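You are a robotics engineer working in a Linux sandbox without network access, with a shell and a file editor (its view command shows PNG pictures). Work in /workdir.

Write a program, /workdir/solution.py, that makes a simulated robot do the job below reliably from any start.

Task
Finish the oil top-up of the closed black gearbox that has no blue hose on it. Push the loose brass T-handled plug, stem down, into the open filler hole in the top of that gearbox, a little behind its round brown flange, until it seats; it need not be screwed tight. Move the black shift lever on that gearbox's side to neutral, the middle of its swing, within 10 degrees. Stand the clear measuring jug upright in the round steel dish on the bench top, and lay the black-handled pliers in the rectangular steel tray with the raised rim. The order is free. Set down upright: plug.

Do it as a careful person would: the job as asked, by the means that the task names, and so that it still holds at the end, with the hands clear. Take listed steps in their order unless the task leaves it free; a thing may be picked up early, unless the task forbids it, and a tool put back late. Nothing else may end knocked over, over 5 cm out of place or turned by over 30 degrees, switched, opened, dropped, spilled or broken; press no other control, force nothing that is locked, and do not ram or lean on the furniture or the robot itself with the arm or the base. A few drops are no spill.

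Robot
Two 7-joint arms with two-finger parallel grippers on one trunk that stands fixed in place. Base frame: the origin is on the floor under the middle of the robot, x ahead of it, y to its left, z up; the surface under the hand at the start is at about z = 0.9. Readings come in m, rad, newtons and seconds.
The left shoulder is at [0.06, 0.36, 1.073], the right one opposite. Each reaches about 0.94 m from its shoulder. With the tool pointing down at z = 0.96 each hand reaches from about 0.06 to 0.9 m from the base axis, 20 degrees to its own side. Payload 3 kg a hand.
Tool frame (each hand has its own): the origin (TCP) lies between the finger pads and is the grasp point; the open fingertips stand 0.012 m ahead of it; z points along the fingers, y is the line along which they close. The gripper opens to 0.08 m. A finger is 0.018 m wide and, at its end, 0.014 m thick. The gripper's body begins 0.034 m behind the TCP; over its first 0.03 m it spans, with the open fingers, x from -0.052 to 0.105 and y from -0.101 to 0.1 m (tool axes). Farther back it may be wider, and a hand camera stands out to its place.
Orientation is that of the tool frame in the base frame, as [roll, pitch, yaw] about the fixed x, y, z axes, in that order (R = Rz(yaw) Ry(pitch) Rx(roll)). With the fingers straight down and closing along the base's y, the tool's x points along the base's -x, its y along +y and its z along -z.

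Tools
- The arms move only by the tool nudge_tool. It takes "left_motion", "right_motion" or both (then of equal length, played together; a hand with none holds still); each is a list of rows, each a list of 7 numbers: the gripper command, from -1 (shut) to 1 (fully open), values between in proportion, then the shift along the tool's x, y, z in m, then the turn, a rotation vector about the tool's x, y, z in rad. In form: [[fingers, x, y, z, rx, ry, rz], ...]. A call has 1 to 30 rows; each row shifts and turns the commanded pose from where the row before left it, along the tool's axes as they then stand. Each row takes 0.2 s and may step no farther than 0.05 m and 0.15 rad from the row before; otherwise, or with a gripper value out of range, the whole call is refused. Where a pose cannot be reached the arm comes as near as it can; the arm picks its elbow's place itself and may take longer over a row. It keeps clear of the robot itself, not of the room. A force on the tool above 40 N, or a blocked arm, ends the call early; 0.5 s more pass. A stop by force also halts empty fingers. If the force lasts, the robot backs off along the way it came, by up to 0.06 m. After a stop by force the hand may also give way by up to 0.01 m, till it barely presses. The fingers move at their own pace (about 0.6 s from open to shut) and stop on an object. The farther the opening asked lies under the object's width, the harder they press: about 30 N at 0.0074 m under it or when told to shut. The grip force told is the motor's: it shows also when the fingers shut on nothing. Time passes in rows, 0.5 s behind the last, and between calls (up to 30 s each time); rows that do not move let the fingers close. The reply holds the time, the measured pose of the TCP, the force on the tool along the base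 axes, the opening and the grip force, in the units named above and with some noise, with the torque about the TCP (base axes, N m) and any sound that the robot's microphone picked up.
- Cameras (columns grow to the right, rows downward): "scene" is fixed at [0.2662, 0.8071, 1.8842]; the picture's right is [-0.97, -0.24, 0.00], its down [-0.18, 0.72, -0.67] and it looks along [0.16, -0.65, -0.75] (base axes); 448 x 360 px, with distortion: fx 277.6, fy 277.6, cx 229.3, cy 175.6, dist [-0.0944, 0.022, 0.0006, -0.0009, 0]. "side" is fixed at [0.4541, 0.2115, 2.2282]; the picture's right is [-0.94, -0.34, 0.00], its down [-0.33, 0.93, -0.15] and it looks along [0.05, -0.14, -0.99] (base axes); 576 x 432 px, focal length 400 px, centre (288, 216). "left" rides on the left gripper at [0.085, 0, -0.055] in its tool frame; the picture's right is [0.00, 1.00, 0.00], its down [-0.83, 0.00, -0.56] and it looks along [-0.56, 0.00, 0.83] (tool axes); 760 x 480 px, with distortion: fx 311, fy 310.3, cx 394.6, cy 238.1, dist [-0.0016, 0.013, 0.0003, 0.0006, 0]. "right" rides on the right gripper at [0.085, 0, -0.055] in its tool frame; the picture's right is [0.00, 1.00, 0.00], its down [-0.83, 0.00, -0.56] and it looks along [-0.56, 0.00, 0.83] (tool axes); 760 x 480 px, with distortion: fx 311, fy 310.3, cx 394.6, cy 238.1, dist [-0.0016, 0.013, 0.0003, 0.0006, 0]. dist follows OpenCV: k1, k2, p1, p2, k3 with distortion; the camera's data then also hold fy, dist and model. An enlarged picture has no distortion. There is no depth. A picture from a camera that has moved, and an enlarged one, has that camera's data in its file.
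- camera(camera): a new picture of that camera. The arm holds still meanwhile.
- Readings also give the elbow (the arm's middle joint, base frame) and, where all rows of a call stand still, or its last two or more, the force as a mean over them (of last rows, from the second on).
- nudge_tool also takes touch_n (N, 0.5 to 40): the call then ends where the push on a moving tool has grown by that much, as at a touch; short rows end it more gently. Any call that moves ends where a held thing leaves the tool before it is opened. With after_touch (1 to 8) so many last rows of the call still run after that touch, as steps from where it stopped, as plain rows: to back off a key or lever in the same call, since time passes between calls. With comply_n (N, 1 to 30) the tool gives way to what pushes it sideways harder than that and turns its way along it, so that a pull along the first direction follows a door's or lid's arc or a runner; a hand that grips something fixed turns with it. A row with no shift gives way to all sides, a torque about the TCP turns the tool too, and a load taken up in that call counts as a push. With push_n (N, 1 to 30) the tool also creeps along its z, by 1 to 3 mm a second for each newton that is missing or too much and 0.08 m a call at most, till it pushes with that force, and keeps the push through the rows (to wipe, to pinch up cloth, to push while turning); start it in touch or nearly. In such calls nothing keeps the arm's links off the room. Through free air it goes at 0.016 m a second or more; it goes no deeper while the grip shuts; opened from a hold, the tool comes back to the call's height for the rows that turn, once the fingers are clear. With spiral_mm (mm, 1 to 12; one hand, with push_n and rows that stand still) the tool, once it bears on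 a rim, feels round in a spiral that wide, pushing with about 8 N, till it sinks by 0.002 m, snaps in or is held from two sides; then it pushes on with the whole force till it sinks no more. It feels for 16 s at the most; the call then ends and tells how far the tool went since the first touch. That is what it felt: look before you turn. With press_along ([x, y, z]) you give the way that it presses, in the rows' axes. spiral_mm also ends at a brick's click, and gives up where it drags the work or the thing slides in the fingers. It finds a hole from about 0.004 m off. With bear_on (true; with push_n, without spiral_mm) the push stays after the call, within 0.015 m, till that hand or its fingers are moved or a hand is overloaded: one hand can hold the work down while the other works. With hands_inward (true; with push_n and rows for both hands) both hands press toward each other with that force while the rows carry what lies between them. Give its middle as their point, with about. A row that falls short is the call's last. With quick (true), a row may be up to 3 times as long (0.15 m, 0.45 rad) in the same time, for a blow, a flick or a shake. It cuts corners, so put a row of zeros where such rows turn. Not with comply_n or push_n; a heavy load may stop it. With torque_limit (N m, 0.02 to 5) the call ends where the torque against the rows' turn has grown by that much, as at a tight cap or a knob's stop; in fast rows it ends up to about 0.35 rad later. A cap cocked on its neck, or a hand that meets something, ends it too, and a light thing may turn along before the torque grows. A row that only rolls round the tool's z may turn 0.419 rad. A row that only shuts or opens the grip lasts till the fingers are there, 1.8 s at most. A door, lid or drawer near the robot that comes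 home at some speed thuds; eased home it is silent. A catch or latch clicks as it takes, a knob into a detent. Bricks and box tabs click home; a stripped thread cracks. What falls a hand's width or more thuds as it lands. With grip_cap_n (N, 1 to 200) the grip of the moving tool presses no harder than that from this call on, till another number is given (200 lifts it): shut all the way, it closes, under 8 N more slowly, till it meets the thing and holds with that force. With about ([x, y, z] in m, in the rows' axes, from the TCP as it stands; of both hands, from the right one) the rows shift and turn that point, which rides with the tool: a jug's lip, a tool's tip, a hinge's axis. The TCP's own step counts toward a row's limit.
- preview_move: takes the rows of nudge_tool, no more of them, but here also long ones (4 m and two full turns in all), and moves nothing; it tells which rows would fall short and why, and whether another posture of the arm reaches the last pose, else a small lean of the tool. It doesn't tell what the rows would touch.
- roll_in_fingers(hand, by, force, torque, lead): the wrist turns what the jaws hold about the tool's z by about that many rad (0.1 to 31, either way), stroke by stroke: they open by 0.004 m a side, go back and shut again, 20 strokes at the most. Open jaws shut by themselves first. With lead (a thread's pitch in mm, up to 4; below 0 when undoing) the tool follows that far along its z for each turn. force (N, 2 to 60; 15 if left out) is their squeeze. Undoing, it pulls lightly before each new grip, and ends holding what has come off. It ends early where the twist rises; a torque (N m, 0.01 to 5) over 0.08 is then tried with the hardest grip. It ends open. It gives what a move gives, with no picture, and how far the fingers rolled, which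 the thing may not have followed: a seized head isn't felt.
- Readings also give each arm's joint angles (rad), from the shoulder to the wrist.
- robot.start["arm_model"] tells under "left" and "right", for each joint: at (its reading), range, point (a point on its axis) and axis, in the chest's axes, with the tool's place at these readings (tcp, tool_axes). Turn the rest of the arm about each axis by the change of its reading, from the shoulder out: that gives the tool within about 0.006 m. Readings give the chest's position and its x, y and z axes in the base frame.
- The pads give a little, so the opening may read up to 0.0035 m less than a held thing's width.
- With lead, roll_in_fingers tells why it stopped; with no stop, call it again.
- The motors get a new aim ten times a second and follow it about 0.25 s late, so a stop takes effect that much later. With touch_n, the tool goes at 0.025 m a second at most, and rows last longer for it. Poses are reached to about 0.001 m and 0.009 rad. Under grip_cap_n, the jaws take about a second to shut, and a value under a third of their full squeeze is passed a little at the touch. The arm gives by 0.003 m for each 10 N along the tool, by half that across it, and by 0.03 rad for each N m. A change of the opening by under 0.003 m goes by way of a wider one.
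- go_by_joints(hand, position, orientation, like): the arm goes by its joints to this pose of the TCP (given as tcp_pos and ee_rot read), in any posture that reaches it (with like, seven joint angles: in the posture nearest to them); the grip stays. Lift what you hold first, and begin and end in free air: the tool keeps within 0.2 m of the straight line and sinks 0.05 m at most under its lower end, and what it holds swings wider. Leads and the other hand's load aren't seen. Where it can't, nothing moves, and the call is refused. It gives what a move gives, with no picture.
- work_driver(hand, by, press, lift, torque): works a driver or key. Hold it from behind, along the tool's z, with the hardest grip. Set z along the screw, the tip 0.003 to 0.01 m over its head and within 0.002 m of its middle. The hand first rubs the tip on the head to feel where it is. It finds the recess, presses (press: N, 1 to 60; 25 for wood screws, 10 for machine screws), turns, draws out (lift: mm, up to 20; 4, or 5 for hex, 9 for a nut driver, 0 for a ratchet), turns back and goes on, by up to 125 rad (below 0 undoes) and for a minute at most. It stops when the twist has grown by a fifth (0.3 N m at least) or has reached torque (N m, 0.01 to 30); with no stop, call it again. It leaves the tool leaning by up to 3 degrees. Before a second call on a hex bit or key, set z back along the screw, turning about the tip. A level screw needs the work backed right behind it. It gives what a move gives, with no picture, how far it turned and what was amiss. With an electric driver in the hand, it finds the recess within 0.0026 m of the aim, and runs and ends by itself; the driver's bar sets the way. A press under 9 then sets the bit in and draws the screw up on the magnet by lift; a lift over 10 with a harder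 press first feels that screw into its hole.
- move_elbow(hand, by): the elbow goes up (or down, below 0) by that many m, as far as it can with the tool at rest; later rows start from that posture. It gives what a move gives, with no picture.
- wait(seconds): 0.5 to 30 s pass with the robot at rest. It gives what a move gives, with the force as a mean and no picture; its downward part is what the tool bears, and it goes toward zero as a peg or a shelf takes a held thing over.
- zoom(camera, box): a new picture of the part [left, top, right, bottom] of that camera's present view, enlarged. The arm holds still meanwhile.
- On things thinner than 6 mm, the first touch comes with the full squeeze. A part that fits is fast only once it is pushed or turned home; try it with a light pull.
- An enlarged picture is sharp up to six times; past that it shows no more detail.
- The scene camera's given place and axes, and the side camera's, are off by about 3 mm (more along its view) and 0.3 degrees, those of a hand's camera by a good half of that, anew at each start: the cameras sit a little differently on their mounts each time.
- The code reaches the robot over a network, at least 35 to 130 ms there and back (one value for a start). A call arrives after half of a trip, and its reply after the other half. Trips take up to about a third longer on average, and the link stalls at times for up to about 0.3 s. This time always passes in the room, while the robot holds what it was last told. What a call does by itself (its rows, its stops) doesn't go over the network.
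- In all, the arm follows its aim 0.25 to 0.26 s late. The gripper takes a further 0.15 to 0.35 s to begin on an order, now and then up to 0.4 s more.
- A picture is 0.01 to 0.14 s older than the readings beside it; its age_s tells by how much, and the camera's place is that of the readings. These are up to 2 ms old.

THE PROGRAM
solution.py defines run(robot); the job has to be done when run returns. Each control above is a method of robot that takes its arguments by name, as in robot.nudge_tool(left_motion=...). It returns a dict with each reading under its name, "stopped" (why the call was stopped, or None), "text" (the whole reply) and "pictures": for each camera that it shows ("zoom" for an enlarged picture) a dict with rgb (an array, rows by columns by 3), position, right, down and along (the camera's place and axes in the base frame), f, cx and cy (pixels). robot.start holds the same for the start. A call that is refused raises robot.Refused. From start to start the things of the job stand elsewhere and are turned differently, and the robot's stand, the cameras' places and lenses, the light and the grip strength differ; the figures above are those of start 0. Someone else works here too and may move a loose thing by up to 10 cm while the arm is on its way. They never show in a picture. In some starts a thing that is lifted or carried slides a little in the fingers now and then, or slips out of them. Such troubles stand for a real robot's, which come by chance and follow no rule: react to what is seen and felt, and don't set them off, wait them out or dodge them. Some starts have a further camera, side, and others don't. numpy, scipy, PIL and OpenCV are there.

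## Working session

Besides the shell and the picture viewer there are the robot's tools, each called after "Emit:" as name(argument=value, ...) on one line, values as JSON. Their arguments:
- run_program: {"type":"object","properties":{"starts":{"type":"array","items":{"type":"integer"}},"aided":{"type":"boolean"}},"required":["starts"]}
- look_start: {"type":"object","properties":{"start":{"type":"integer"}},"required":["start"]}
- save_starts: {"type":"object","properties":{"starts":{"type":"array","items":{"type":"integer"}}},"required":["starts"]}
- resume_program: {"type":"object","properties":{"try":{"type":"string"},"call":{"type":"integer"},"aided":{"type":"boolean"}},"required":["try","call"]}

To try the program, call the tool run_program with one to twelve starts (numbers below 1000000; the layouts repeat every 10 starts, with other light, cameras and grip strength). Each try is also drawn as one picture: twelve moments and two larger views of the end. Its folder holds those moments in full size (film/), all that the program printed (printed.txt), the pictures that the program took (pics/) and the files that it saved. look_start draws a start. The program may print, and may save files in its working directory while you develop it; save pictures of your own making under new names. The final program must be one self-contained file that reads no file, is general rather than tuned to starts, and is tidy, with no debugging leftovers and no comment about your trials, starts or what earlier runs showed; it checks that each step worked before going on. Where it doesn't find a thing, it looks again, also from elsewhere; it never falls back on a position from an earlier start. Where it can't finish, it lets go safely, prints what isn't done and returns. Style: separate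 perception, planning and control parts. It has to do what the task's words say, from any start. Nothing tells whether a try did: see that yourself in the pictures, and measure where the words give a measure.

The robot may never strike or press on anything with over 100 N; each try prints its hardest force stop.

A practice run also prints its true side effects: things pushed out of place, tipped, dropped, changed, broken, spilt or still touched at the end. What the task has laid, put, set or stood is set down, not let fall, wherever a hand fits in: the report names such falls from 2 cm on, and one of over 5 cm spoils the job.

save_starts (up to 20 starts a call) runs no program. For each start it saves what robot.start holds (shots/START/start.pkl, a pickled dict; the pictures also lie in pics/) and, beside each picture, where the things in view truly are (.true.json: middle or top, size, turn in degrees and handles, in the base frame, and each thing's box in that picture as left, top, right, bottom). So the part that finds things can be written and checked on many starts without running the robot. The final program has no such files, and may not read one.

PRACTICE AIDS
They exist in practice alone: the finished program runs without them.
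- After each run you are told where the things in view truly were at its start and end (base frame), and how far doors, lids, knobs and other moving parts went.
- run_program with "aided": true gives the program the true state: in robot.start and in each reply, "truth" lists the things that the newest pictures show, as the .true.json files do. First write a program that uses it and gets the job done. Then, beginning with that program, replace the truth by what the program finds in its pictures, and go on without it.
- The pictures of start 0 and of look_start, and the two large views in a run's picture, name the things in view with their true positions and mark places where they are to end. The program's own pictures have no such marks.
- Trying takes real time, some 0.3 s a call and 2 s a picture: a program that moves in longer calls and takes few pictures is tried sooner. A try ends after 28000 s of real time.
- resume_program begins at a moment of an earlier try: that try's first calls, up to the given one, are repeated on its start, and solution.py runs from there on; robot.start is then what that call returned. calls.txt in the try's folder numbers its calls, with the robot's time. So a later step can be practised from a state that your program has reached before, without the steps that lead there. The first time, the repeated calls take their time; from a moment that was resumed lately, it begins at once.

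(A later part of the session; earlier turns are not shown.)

```bash
cd /workdir; cat dev/mont.py; cat dev/m1.py | head -80; cat runs/009_start3/calls.txt | head -80; ls runs/009_start3
```

```text
import sys,pickle,cv2,numpy as np
# usage: mont.py pkl out cols gamma names...
d=pickle.load(open(sys.argv[1],'rb')); cols=int(sys.argv[3]); g=float(sys.argv[4])
ims=[]
for n in sys.argv[5:]:
    im=d[n]['rgb'][...,::-1]
    im=(255*(im/255.)**g).astype(np.uint8)
    c=np.zeros((480,760,3),np.uint8); c[:im.shape[0],:im.shape[1]]=im[:480,:760]
    cv2.putText(c,n,(5,20),0,0.6,(0,255,0),1); ims.append(c)
while len(ims)%cols: ims.append(np.zeros_like(ims[0]))
cv2.imwrite(sys.argv[2],np.vstack([np.hstack(ims[i:i+cols]) for i in range(0,len(ims),cols)]))
import pickle,numpy as np
np.set_printoptions(precision=4,suppress=True)
D=pickle.load(open('runs/002_start0/saved.pkl','rb')); D.update(pickle.load(open('runs/003_start0/saved.pkl','rb')))
print({k:v for k,v in D['hole0_z'].items() if k!='rgb'}); print({k:v for k,v in D['hole0'].items() if k not in('rgb','truth')})
def ray(n,u,v):
    c=D[n]; d=c['along']+c['right']*(u-c['cx'])/c['f']+c['down']*(v-c['cy'])/c['f']; return c['position'],d/np.linalg.norm(d)
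def tri(*obs):
    A=np.zeros((3,3));b=np.zeros(3)
    for o in obs:
        p,d=ray(*o);M=np.eye(3)-np.outer(d,d);A+=M;b+=M@p
    X=np.linalg.solve(A,b)
    return X,[round(1e3*np.linalg.norm(np.cross(X-ray(*o)[0],ray(*o)[1])),1) for o in obs]
def pl(n,u,v,ax,val):
    p,d=ray(n,u,v);return p+d*(val-p[ax])/d[ax]
if __name__=='__main__':
    H=tri(('hole0_z',377,257),('hole2_z',385,268),('hole4_z',384,260));print('hole',H)
    z=H[0][2]
    for u,v in[(282,258),(486,258),(327,259),(441,259)]:print(pl('hole4_z',u,v,2,z))
    print('plate',tri(('hole0_z',176,184),('hole2_z',316,306),('hole4_z',310,449)))
    print('pin tip',tri(('lever0_z',316,275),('lever2_z',280,316),('lever3_z',276,177)))
    print('bolt top',tri(('lever0_z',383,224),('lever2_z',380,168),('lever3_z',377,184)))
    for u,v in [(370,108),(453,158),(308,380),(226,325),(380,168),(284,316)]:print('lever',pl('lever2_z',u,v,1,-0.068))
    print('lever3',tri(('lever2_z',226,325),('lever3_z',211,264)),tri(('lever2_z',308,380),('lever3_z',298,283)))
    for u,v in [(298,300),(298,283),(380,350),(440,320),(323,320)]:print('l3',pl('lever3_z',u,v,2,1.2 if v<310 else 1.17))
    print('plug side')
    for u,v in [(324,125),(449,125),(293,150),(482,150),(293,205),(482,205),(356,250),(419,250),(386,370),(324,105)]:print(pl('plug1_z',u,v,1,0.15))
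    print('plug top')
    for u,v in [(390,91),(388,459),(357,270),(424,270)]:print(pl('plug2_z',u,v,2,0.9335))
    print('dish')
    for u,v in [(112,293),(653,295),(380,160),(380,426)]:print(pl('dish1_z',u,v,2,0.942))
    for u,v in [(168,245),(597,245),(380,53),(380,446)]:print(pl('dish0_z',u,v,2,0.942))
    for u,v in [(216,225),(551,225),(380,380)]:print(pl('dish0_z',u,v,2,0.914))
    print('jug')
    for u,v in [(247,268),(412,108),(412,434),(565,395),(275,195),(308,160),(197,120),(235,87)]:print(pl('jug1_z',u,v,2,1.045))
    for u,v in [(316,248),(487,248),(402,163),(402,335)]:print(pl('jug1_z',u,v,2,0.902))
    print('tray')
    for u,v in [(137,150),(168,400),(170,88),(570,55),(605,100),(617,370),(590,398),(200,427)]:print(pl('tray0_z',u,v,2,0.918))
1 1.4 s nudge_tool
2 4.9 s nudge_tool
3 5.0 s camera
4 6.6 s wait
5 7.6 s nudge_tool
6 7.8 s camera
7 9.4 s wait
8 10.2 s nudge_tool
9 10.3 s camera
10 12.0 s wait
11 12.8 s nudge_tool
12 12.9 s camera
13 14.5 s wait
14 16.8 s nudge_tool
15 18.0 s nudge_tool
16 19.4 s nudge_tool
17 19.5 s camera
18 21.8 s nudge_tool
19 21.9 s camera
20 24.1 s nudge_tool
21 24.2 s camera
22 25.1 s nudge_tool
23 27.1 s nudge_tool
24 28.8 s nudge_tool
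25 30.0 s nudge_tool
26 30.1 s camera
27 33.1 s nudge_tool
28 35.3 s nudge_tool
29 35.4 s camera
30 37.0 s wait
31 38.0 s nudge_tool
32 38.2 s camera
33 39.8 s wait
34 40.6 s nudge_tool
35 40.7 s camera
36 42.3 s wait
37 43.3 s nudge_tool
38 43.4 s camera
39 45.0 s wait
40 46.2 s nudge_tool
41 47.4 s nudge_tool
42 49.3 s nudge_tool
43 49.4 s camera
44 51.6 s nudge_tool
45 51.7 s camera
46 55.5 s nudge_tool
47 56.8 s nudge_tool
48 58.4 s nudge_tool
49 58.5 s camera
50 62.3 s nudge_tool
51 65.3 s nudge_tool
52 65.4 s camera
53 67.0 s wait
54 68.1 s nudge_tool
55 68.2 s camera
56 69.8 s wait
57 70.9 s nudge_tool
58 71.0 s camera
59 72.6 s wait
60 73.5 s nudge_tool
61 73.6 s camera
62 75.3 s wait
63 77.5 s nudge_tool
64 78.9 s nudge_tool
65 81.1 s nudge_tool
66 81.2 s camera
67 84.5 s nudge_tool
68 84.6 s camera
69 88.3 s nudge_tool
70 89.6 s nudge_tool
71 91.2 s nudge_tool
72 91.3 s camera
calls.txt
film
film.png
log.txt
pics
printed.txt
solution.py
```

```bash
cd /workdir; cat runs/009_start3/log.txt; cat runs/009_start3/printed.txt | tail -30; ls runs/009_start3/pics | head -50; python -c "
import pickle,numpy as np
s=pickle.load(open('shots/3/start.pkl','rb'))
print(s.keys()); print(s['arm_model'])
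"
```

```text
lift oil filler plug inhand [-0. -0. 12.] -90.0 0 w 0.0072 33.6 z [0.93, 0.967]
up oil filler plug inhand [-0.  0. 12.] -90.0 0 w 0.0072 33.8 z [1.241, 1.278]
over oil filler plug inhand [-0.  1. 12.] -90.0 0 w 0.0072 33.8 z [1.225, 1.262]
end oil filler plug [0.591, -0.087, 1.204] -90.0 0
STOP left [0.552 0.254 0.922] stopped in row 1 (left hand): the force on the tool passed its limit at 40 N (the readings are from after the stop); the commanded pose is now the mea
lift circlip pliers inhand [-20.  16.  67.] -91.0 0 w 0.0 23.9 z [0.898, 0.912]
over circlip pliers inhand [ 45. 143.  67.] -91.0 0 w 0.0 24.3 z [0.898, 0.912]
STOP left [0.433 0.215 0.916] stopped in row 16 (left hand): the force on the tool passed its limit at 40 N (the readings are from after the stop); the commanded pose is now the me
end circlip pliers [0.584, 0.213, 0.905] -91.0 0
h0.06 measuring jug MOVED [0.061 0.012 0.   ] 65.0 0 hand [ 0.422 -0.348  1.086] t 68.1
lift measuring jug inhand [-15.  52.  58.] 66.0 0 w 0.0043 34.6 z [0.969, 1.115]
over measuring jug inhand [-14.  52.  58.] 66.0 0 w 0.0043 33.3 z [0.969, 1.115]
end measuring jug [0.628, -0.446, 0.986] 66.0 0
000_left.json
000_left.png
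000_right.json
000_right.png
000_scene.json
000_scene.png
000_side.json
000_side.png
003_left.json
003_left.png
007_left.json
007_left.png
010_left.json
010_left.png
014_left.json
014_left.png
020_left.json
020_left.png
022_left.json
022_left.png
025_left.json
025_left.png
031_left.json
031_left.png
035_left.json
035_left.png
038_left.json
038_left.png
042_left.json
042_left.png
045_left.json
045_left.png
051_left.json
051_left.png
054_left.json
054_left.png
059_left.json
059_left.png
063_right.json
063_right.png
067_right.json
067_right.png
070_right.json
070_right.png
074_right.json
074_right.png
080_right.json
080_right.png
083_right.json
083_right.png
dict_keys(['stopped', 'text', 't', 'left_tcp_pos', 'left_ee_rot', 'left_ft_force', 'left_wrist_torque', 'left_gripper_width', 'left_grasp_force', 'left_joint angles', 'left_elbow', 'right_tcp_pos', 'right_ee_rot', 'right_ft_force', 'right_wrist_torque', 'right_gripper_width', 'right_grasp_force', 'right_joint angles', 'right_elbow', 'chest position', 'chest axes', 'pictures', 'arm_model'])
{'left': {'at': [0.60842, -0.25831, 0.17872, 1.42244, 0.04939, 1.97292, 0.80076], 'range': [[-2.86234, 2.86234], [-1.72788, 1.72788], [-2.86234, 2.86234], [0.10472, 3.03687], [-2.86234, 2.86234], [-0.57596, 3.12414], [-3.64774, 2.07694]], 'point': [[0.06, 0.36, 0.0], [0.06, 0.36, 0.0], [-0.0062, 0.4061, 0.3055], [0.0498, 0.3492, 0.3263], [0.2704, 0.1159, 0.5524], [0.2704, 0.1159, 0.5524], [0.3317, 0.0527, 0.4454]], 'axis': [[0.0, 0.0, -1.0], [0.5716, 0.8205, 0.0], [0.2095, -0.146, -0.9668], [0.7035, 0.7092, 0.0454], [-0.6406, 0.6606, -0.3915], [0.7179, 0.6962, 0.0], [0.0, 0.0001, 1.0]], 'slides': [False, False, False, False, False, False, False], 'tcp': [0.3317, 0.0527, 0.3454], 'tool_axes': [[-1.0, 0.0, 0.0], [0.0, 1.0, -0.0001], [0.0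, -0.0001, -1.0]]}, 'right': {'at': [0.08029, -0.39916, 0.11798, 1.5399, 0.05027, 1.99788, 0.20979], 'range': [[-2.86234, 2.86234], [-1.72788, 1.72788], [-2.86234, 2.86234], [0.10472, 3.03687], [-2.86234, 2.86234], [-0.57596, 3.12414], [-3.64774, 2.07694]], 'point': [[0.06, -0.36, 0.0], [0.06, -0.36, 0.0], [-0.0624, -0.3698, 0.2912], [0.012, -0.3541, 0.323], [0.3196, -0.2843, 0.557], [0.3196, -0.2843, 0.557], [0.4057, -0.266, 0.45]], 'axis': [[0.0, 0.0, 1.0], [-0.0802, 0.9968, 0.0], [-0.3874, -0.0312, 0.9214], [-0.1877, 0.9812, -0.0457], [0.8902, 0.1897, 0.4142], [-0.2084, 0.9781, 0.0], [0.0, 0.0, -1.0]], 'slides': [False, False, False, False, False, False, False], 'tcp': [0.4057, -0.266, 0.35], 'tool_axes': [[-1.0, -0.0001, 0.0], [-0.0001, 1.0, 0.0], [0.0, 0.0, -1.0]]}}
```

View /workdir/runs/009_start3/film.png

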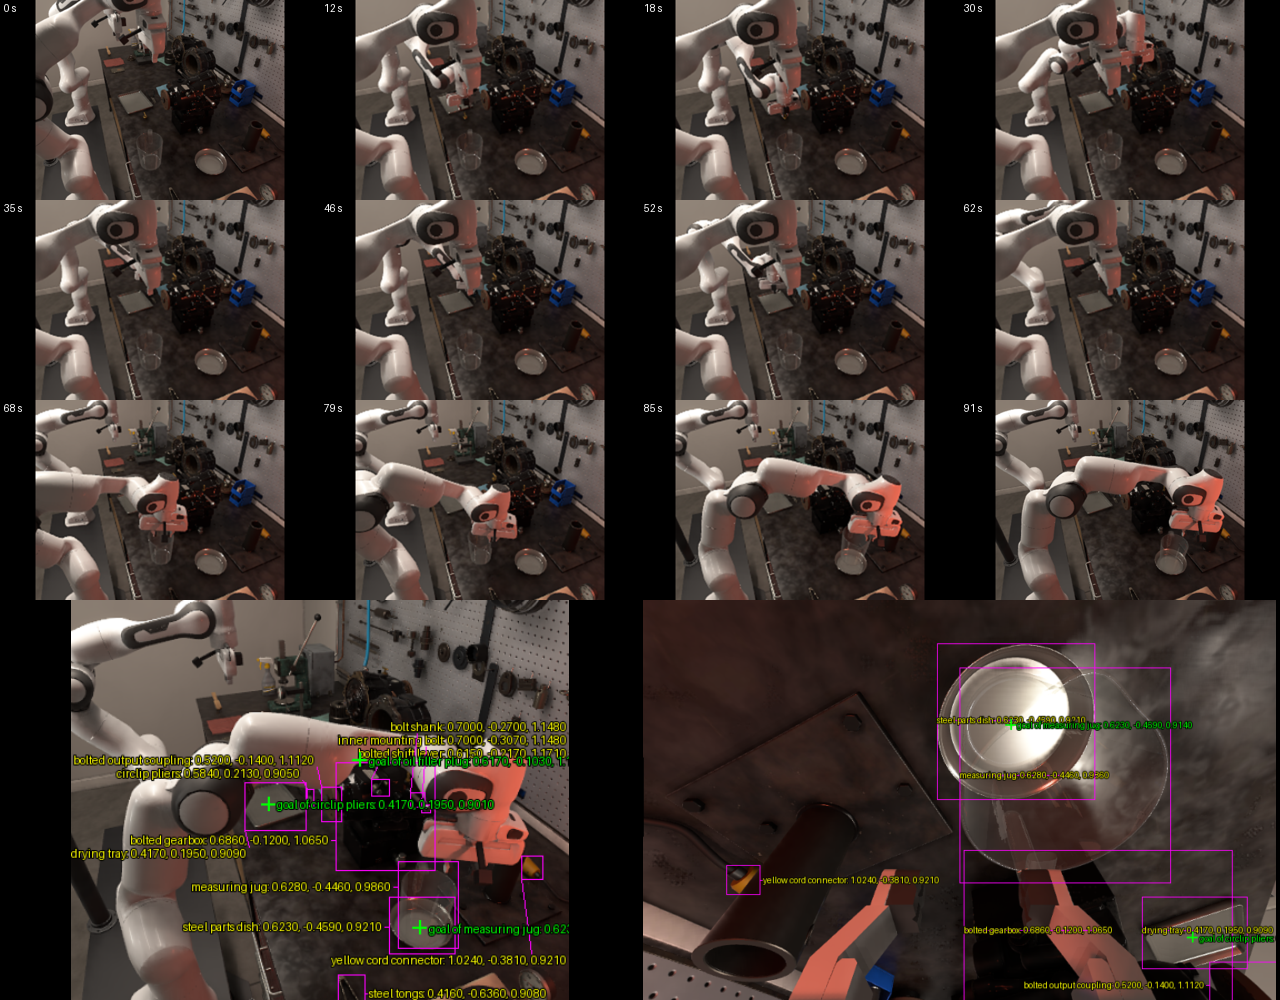

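```bash
cd /workdir; python -c "
import json,glob,numpy as np
np.set_printoptions(precision=4,suppress=True)
for f in sorted(glob.glob('runs/009_start3/pics/*_left.json')):
    c=json.load(open(f))
    r,d,a=[np.array(c[k]) for k in('right','down','along')]
    y=r; z=-0.563*d+0.8264*a; x=-0.8264*d-0.563*a
    p=np.array(c['position'])-0.085*x+0.055*z
    print(f[-13:],p,'z',z,'yaw',np.degrees(np.arctan2(-x[1],-x[0])).round(1))
print(c.keys())
"
```

```text
000_left.json [0.3321 0.0535 1.4179] z [-0.0019  0.0004 -1.    ] yaw 0.0
003_left.json [ 0.4405 -0.0002  1.0492] z [-0.0032  0.0024 -0.9999] yaw -90.0
007_left.json [0.4409 0.0011 0.9895] z [-0.0035  0.0028 -0.9999] yaw -89.9
010_left.json [0.4409 0.0011 0.9897] z [-0.0033  0.0024 -1.    ] yaw -89.9
014_left.json [0.4413 0.0005 0.9692] z [-0.0028  0.0021 -0.9999] yaw -89.9
020_left.json [0.4397 0.0009 0.9592] z [-0.0029  0.0028 -0.9999] yaw -89.9
022_left.json [0.4192 0.0188 1.2702] z [-0.0041  0.0032 -0.9999] yaw -89.9
025_left.json [ 0.5904 -0.0864  1.2545] z [-0.0011  0.001  -1.    ] yaw -89.9
031_left.json [ 0.59   -0.0856  1.2554] z [-0.0008 -0.0002 -0.9999] yaw -89.9
035_left.json [0.5534 0.2561 0.9928] z [-0.0017  0.0004 -0.9999] yaw -115.0
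038_left.json [0.5528 0.255  0.9318] z [-0.0007  0.0004 -1.    ] yaw -114.9
042_left.json [0.5527 0.255  0.9319] z [-0.0007  0.0003 -0.9999] yaw -114.9
045_left.json [0.5527 0.2548 0.9216] z [-0.0023  0.0003 -0.9999] yaw -114.9
051_left.json [0.5787 0.2388 0.9709] z [-0.0011  0.0001 -0.9999] yaw -114.9
054_left.json [0.4341 0.2157 0.9715] z [ 0.0032 -0.0021 -0.9999] yaw -108.1
059_left.json [0.435  0.2154 1.0796] z [ 0.0012 -0.0015 -1.    ] yaw -108.1
dict_keys(['position', 'right', 'down', 'along', 'f', 'cx', 'cy', 'fy', 'dist', 'model', 'age_s'])
```

```bash
cd /workdir; python -c "
import cv2,numpy as np
ims=[]
for s in (3,14,7):
    row=[cv2.imread(f'shots/{s}/pics/000_{c}.png') for c in ('left','right')]
    ims.append(np.hstack(row))
im=np.vstack(ims); cv2.imwrite('v/a.png',(255*(im/255.)**0.75).astype(np.uint8))
"
```

```text
(no output)
```

View /workdir/v/a.png

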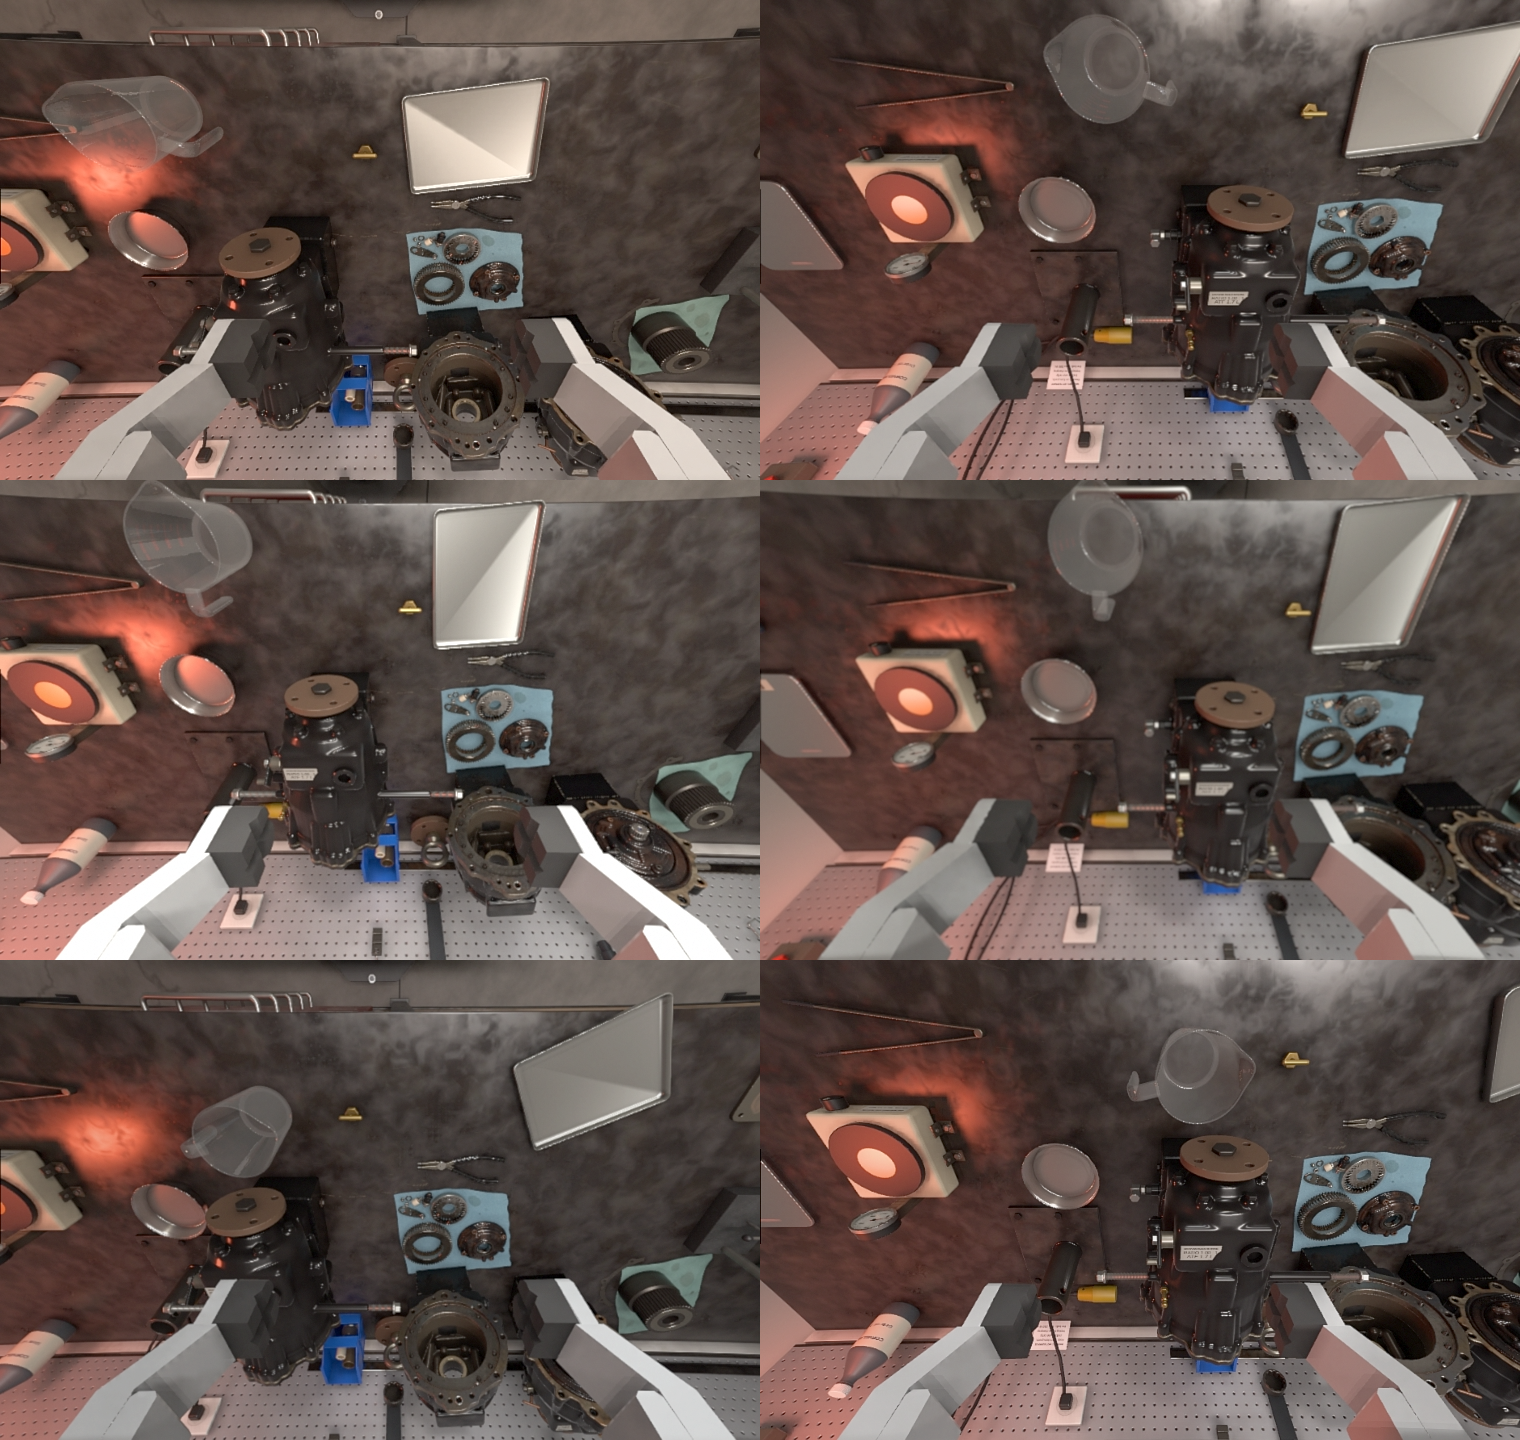

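```bash
cd /workdir; python -c "
import pickle
for r in ('002','003','004','005'):
    d=pickle.load(open(f'runs/{r}_start0/saved.pkl','rb')); print(r,list(d))
"; python dev/mont.py runs/004_start0/saved.pkl v/a.png 2 0.8 plug_in plug_in_z plug_over plug_over_z plug_end plug_end_z
```

```text
002 ['hole0', 'hole0_z', 'hole1', 'hole1_z', 'plug0', 'plug0_z', 'pliers0', 'pliers0_z', 'lever0', 'lever0_z', 'lever1', 'lever1_z', 'jug0', 'jug0_z', 'dish0', 'dish0_z']
003 ['hole2', 'hole2_z', 'hole3', 'hole3_z', 'hole4', 'hole4_z', 'plug1', 'plug1_z', 'plug2', 'plug2_z', 'pliers1', 'pliers1_z', 'tray0', 'tray0_z', 'tray1', 'tray1_z', 'lever2', 'lever2_z', 'lever3', 'lever3_z', 'dish1', 'dish1_z', 'jug1', 'jug1_z', 'jug2', 'jug2_z']
004 ['lev_in', 'lev_in_z', 'plug_pre', 'plug_pre_z', 'plug_in', 'plug_in_z', 'plug_over', 'plug_over_z', 'plug_seat', 'plug_seat_z', 'plug_end', 'plug_end_z', 'pl_pre', 'pl_in', 'jug_in', 'jug_over', 'jug_end']
005 ['plug_seat', 'plug_seat_z', 'plug_end', 'plug_end_z', 'pl_pre', 'pl_in', 'jug_pre', 'jug_in', 'jug_over', 'jug_end']
```

View /workdir/v/a.png

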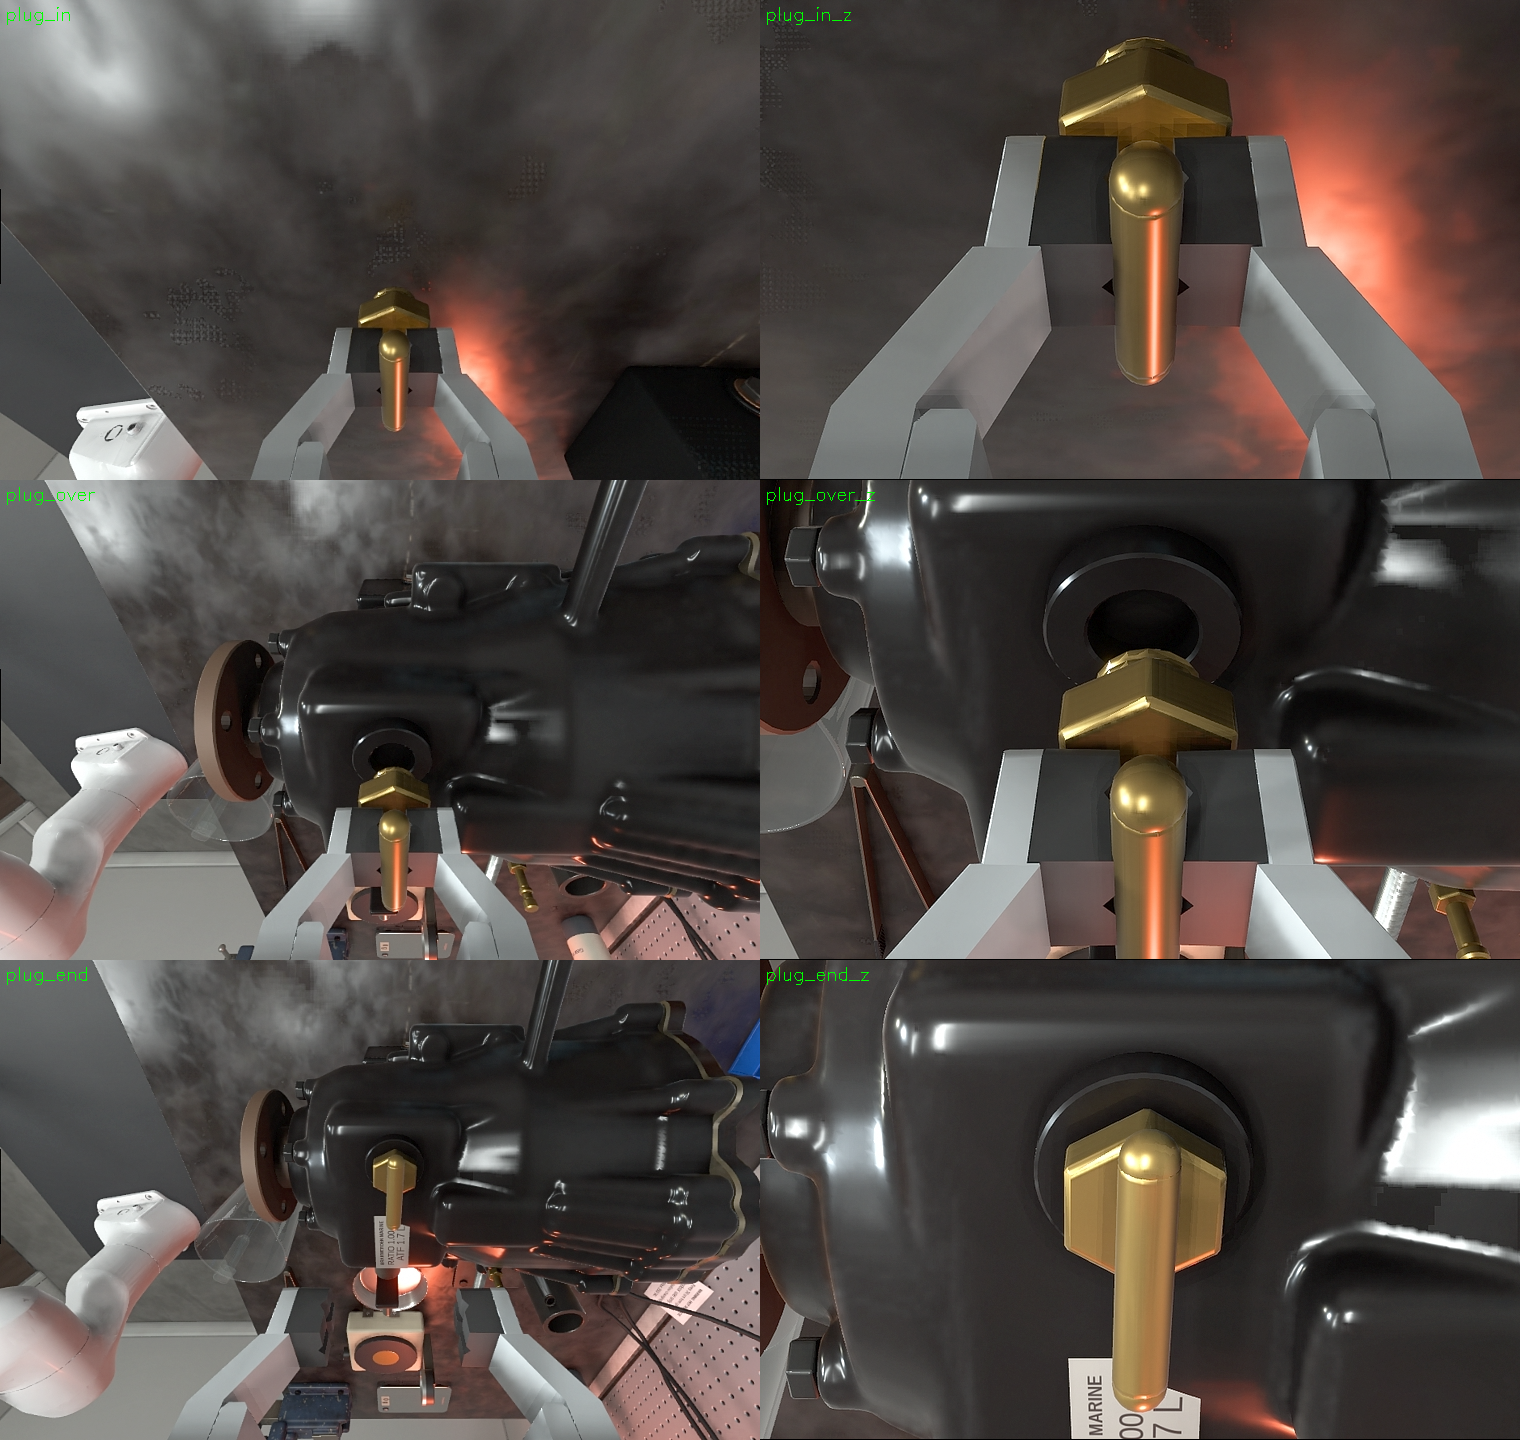

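```bash
cd /workdir; cat runs/009_start1/log.txt; head -28 runs/009_start1/calls.txt | tr '\n' ';'; ls runs/009_start1/pics | grep left.png | tr '\n' ' '; cat runs/009_start1/printed.txt | head -30
```

```text
lift oil filler plug inhand [-0. -0. 12.] -90.0 0 w 0.0071 42.2 z [0.93, 0.967]
STOP left [0.375 0.114 1.175] stopped in row 7 (left hand): the held thing left the tool; the commanded pose is now the measured one
up oil filler plug inhand [-38.  27. 265.] 176.0 113 w 0.0001 32.5 z [0.892, 0.928]
over oil filler plug inhand [  77. -165.  342.] 176.0 113 w 0.0001 32.6 z [0.892, 0.928]
end oil filler plug [0.404, 0.075, 0.91] 176.0 113
lift circlip pliers inhand [-21.   2.   7.] -90.0 0 w 0.0098 41.9 z [0.958, 0.973]
over circlip pliers inhand [-22.   1.   7.] -165.0 0 w 0.0098 42.1 z [0.959, 0.974]
end circlip pliers [0.337, 0.271, 0.909] -165.0 0
lift measuring jug inhand [-15.  52.  60.] -91.0 0 w 0.0045 42.0 z [0.968, 1.114]
over measuring jug inhand [-15.  52.  59.] -91.0 0 w 0.0045 42.1 z [0.968, 1.114]
end measuring jug [0.619, -0.329, 0.986] -91.0 0
1 2.0 s nudge_tool;2 5.3 s nudge_tool;3 5.4 s camera;4 6.9 s wait;5 7.9 s nudge_tool;6 7.9 s camera;7 9.5 s wait;8 10.2 s nudge_tool;9 10.3 s camera;10 11.8 s wait;11 12.6 s nudge_tool;12 12.6 s camera;13 14.2 s wait;14 16.3 s nudge_tool;15 17.7 s nudge_tool;16 19.0 s nudge_tool;17 19.1 s camera;18 21.1 s nudge_tool;19 21.1 s camera;20 22.9 s nudge_tool;21 23.0 s camera;22 24.3 s nudge_tool;23 25.3 s nudge_tool;24 25.3 s camera;25 28.4 s nudge_tool;26 30.4 s nudge_tool;27 30.4 s camera;28 32.0 s wait;000_left.png 004_left.png 007_left.png 010_left.png 014_left.png 020_left.png 022_left.png 025_left.png 028_left.png 032_left.png 036_left.png 039_left.png 042_left.png 048_left.png 051_left.png 056_left.png 
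```

```bash
cd /workdir; python -c "
import json,glob,numpy as np
for s in range(20):
    d={}
    for f in glob.glob(f'shots/{s}/pics/*.true.json'):
        t=json.load(open(f)); t=t if isinstance(t,list) else t.get('things',t)
        for x in t: d.setdefault(x['name'],{}).update(x)
    if s==0:
        for k,v in d.items(): print(k,{a:b for a,b in v.items() if a not in('name','box')})
    print(s,[d[n].get('foot_top_z') for n in('measuring jug','oil filler plug','circlip pliers') if n in d], d['bolted shift lever']['pivot'] if 'bolted shift lever' in d else None)
" | cut -c1-330; python -c "
import cv2,numpy as np
a=cv2.imread('/workdir/runs/009_start3/film/'+sorted(__import__('os').listdir('/workdir/runs/009_start3/film'))[-1]); print(a.shape)
b=cv2.imread('/workdir/shots/3/pics/000_scene.png'); c=cv2.imread('/workdir/shots/0/pics/000_side.png')
f=lambda i:cv2.resize((255*(i/255.)**0.7).astype(np.uint8),None,fx=760/i.shape[1],fy=760/i.shape[1],interpolation=cv2.INTER_CUBIC)[:570]
cv2.imwrite('/workdir/v/a.png',np.hstack([f(b),f(c)]))
"
```

```text
oil filler plug {'centre': [0.44, 0.15, 0.918], 'size': [0.044, 0.023, 0.037], 'yaw': -90.0, 'tilt': 0, 'foot_top_z': [0.9, 0.937]}
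bolted gearbox {'centre': [0.686, 0.03, 1.065], 'size': [0.311, 0.296, 0.33], 'yaw': 90.0, 'tilt': 0, 'foot_top_z': [0.9, 1.23]}
bolted shift lever {'centre': [0.615, -0.068, 1.171], 'handles': [[0.626, -0.074, 1.189]], 'moves': 'turns', 'axis': [0.0, 1.0, 0.0], 'pivot': [0.611, -0.054, 1.166], 'now': 31.9, 'shut_open': [-32.0, 32.0]}
measuring jug {'centre': [0.402, -0.18, 0.972], 'size': [0.173, 0.12, 0.145], 'yaw': -129.0, 'tilt': 0, 'foot_top_z': [0.9, 1.045], 'handles': [[0.351, -0.242, 0.98]]}
parts dish {'top': [0.611, -0.368, 0.914], 'size': [0.094, 0.094], 'yaw': -177.0}
circlip pliers {'centre': [0.572, 0.369, 0.905], 'size': [0.18, 0.054, 0.014], 'yaw': -90.0, 'tilt': 0, 'foot_top_z': [0.898, 0.912]}
drying tray {'top': [0.4, 0.416, 0.901], 'size': [0.22, 0.16], 'yaw': 94.0}
inner mounting bolt {'centre': [0.7, -0.157, 1.148], 'handles': [[0.7, -0.158, 1.148]], 'moves': 'turns', 'axis': [0.0, 1.0, 0.0], 'pivot': [0.7, -0.088, 1.148], 'now': 0.0, 'shut_open': [0.0, 14283.0]}
bolted output coupling {'centre': [0.52, 0.01, 1.112], 'moves': 'turns', 'axis': [1.0, 0.0, 0.0], 'pivot': [0.8, 0.01, 1.112], 'now': 0.0, 'shut_open': [0.0, 360.0]}
bolt shank {'centre': [0.7, 0.206, 1.149], 'moves': 'slides', 'axis': [0.0, -1.0, 0.0], 'now': 0.0, 'shut_open': [0.0, 0.042]}
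outer mounting bolt {'centre': [0.7, 0.233, 1.149], 'handles': [[0.7, 0.234, 1.149]], 'moves': 'turns', 'axis': [0.0, -1.0, 0.0], 'pivot': [0.7, 0.185, 1.149], 'now': 0.0, 'shut_open': [0.0, 9474.0]}
0 [[0.9, 1.045], [0.9, 0.937], [0.898, 0.912]] [0.611, -0.054, 1.166]
1 [[0.9, 1.045], [0.9, 0.937], [0.898, 0.912]] [0.561, -0.104, 1.166]
2 [[0.9, 1.045], [0.9, 0.937], [0.898, 0.912]] [0.611, -0.004, 1.166]
3 [[0.9, 1.045], [0.9, 0.937], [0.898, 0.912]] [0.611, -0.203, 1.166]
4 [[0.9, 1.045], [0.9, 0.937], [0.898, 0.912]] [0.561, -0.054, 1.166]
5 [[0.9, 1.045], [0.9, 0.937], [0.898, 0.912]] [0.611, -0.003, 1.166]
6 [[0.9, 1.045], [0.9, 0.937], [0.898, 0.912]] [0.561, -0.053, 1.166]
7 [[0.9, 1.045], [0.9, 0.937], [0.898, 0.912]] [0.611, -0.204, 1.166]
8 [[0.9, 1.045], [0.9, 0.937], [0.898, 0.912]] [0.561, -0.003, 1.166]
9 [[0.9, 1.045], [0.9, 0.937], [0.898, 0.912]] [0.611, -0.004, 1.166]
10 [[0.9, 1.045], [0.9, 0.937], [0.898, 0.912]] [0.611, -0.054, 1.166]
11 [[0.9, 1.045], [0.9, 0.937], [0.898, 0.912]] [0.561, -0.103, 1.166]
12 [[0.9, 1.045], [0.9, 0.937], [0.898, 0.912]] [0.611, -0.004, 1.166]
13 [[0.9, 1.045], [0.9, 0.937], [0.898, 0.912]] [0.611, -0.203, 1.166]
14 [[0.9, 1.045], [0.9, 0.937], [0.898, 0.912]] [0.561, -0.053, 1.166]
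15 [[0.9, 1.045], [0.9, 0.937], [0.898, 0.912]] [0.611, -0.003, 1.166]
16 [[0.9, 1.045], [0.9, 0.937], [0.898, 0.912]] [0.561, -0.053, 1.166]
17 [[0.9, 1.045], [0.9, 0.937], [0.898, 0.912]] [0.611, -0.203, 1.166]
18 [[0.9, 1.045], [0.9, 0.937], [0.898, 0.912]] [0.561, -0.004, 1.166]
19 [[0.9, 1.045], [0.9, 0.937], [0.898, 0.912]] [0.611, -0.003, 1.166]
(400, 640, 3)
```

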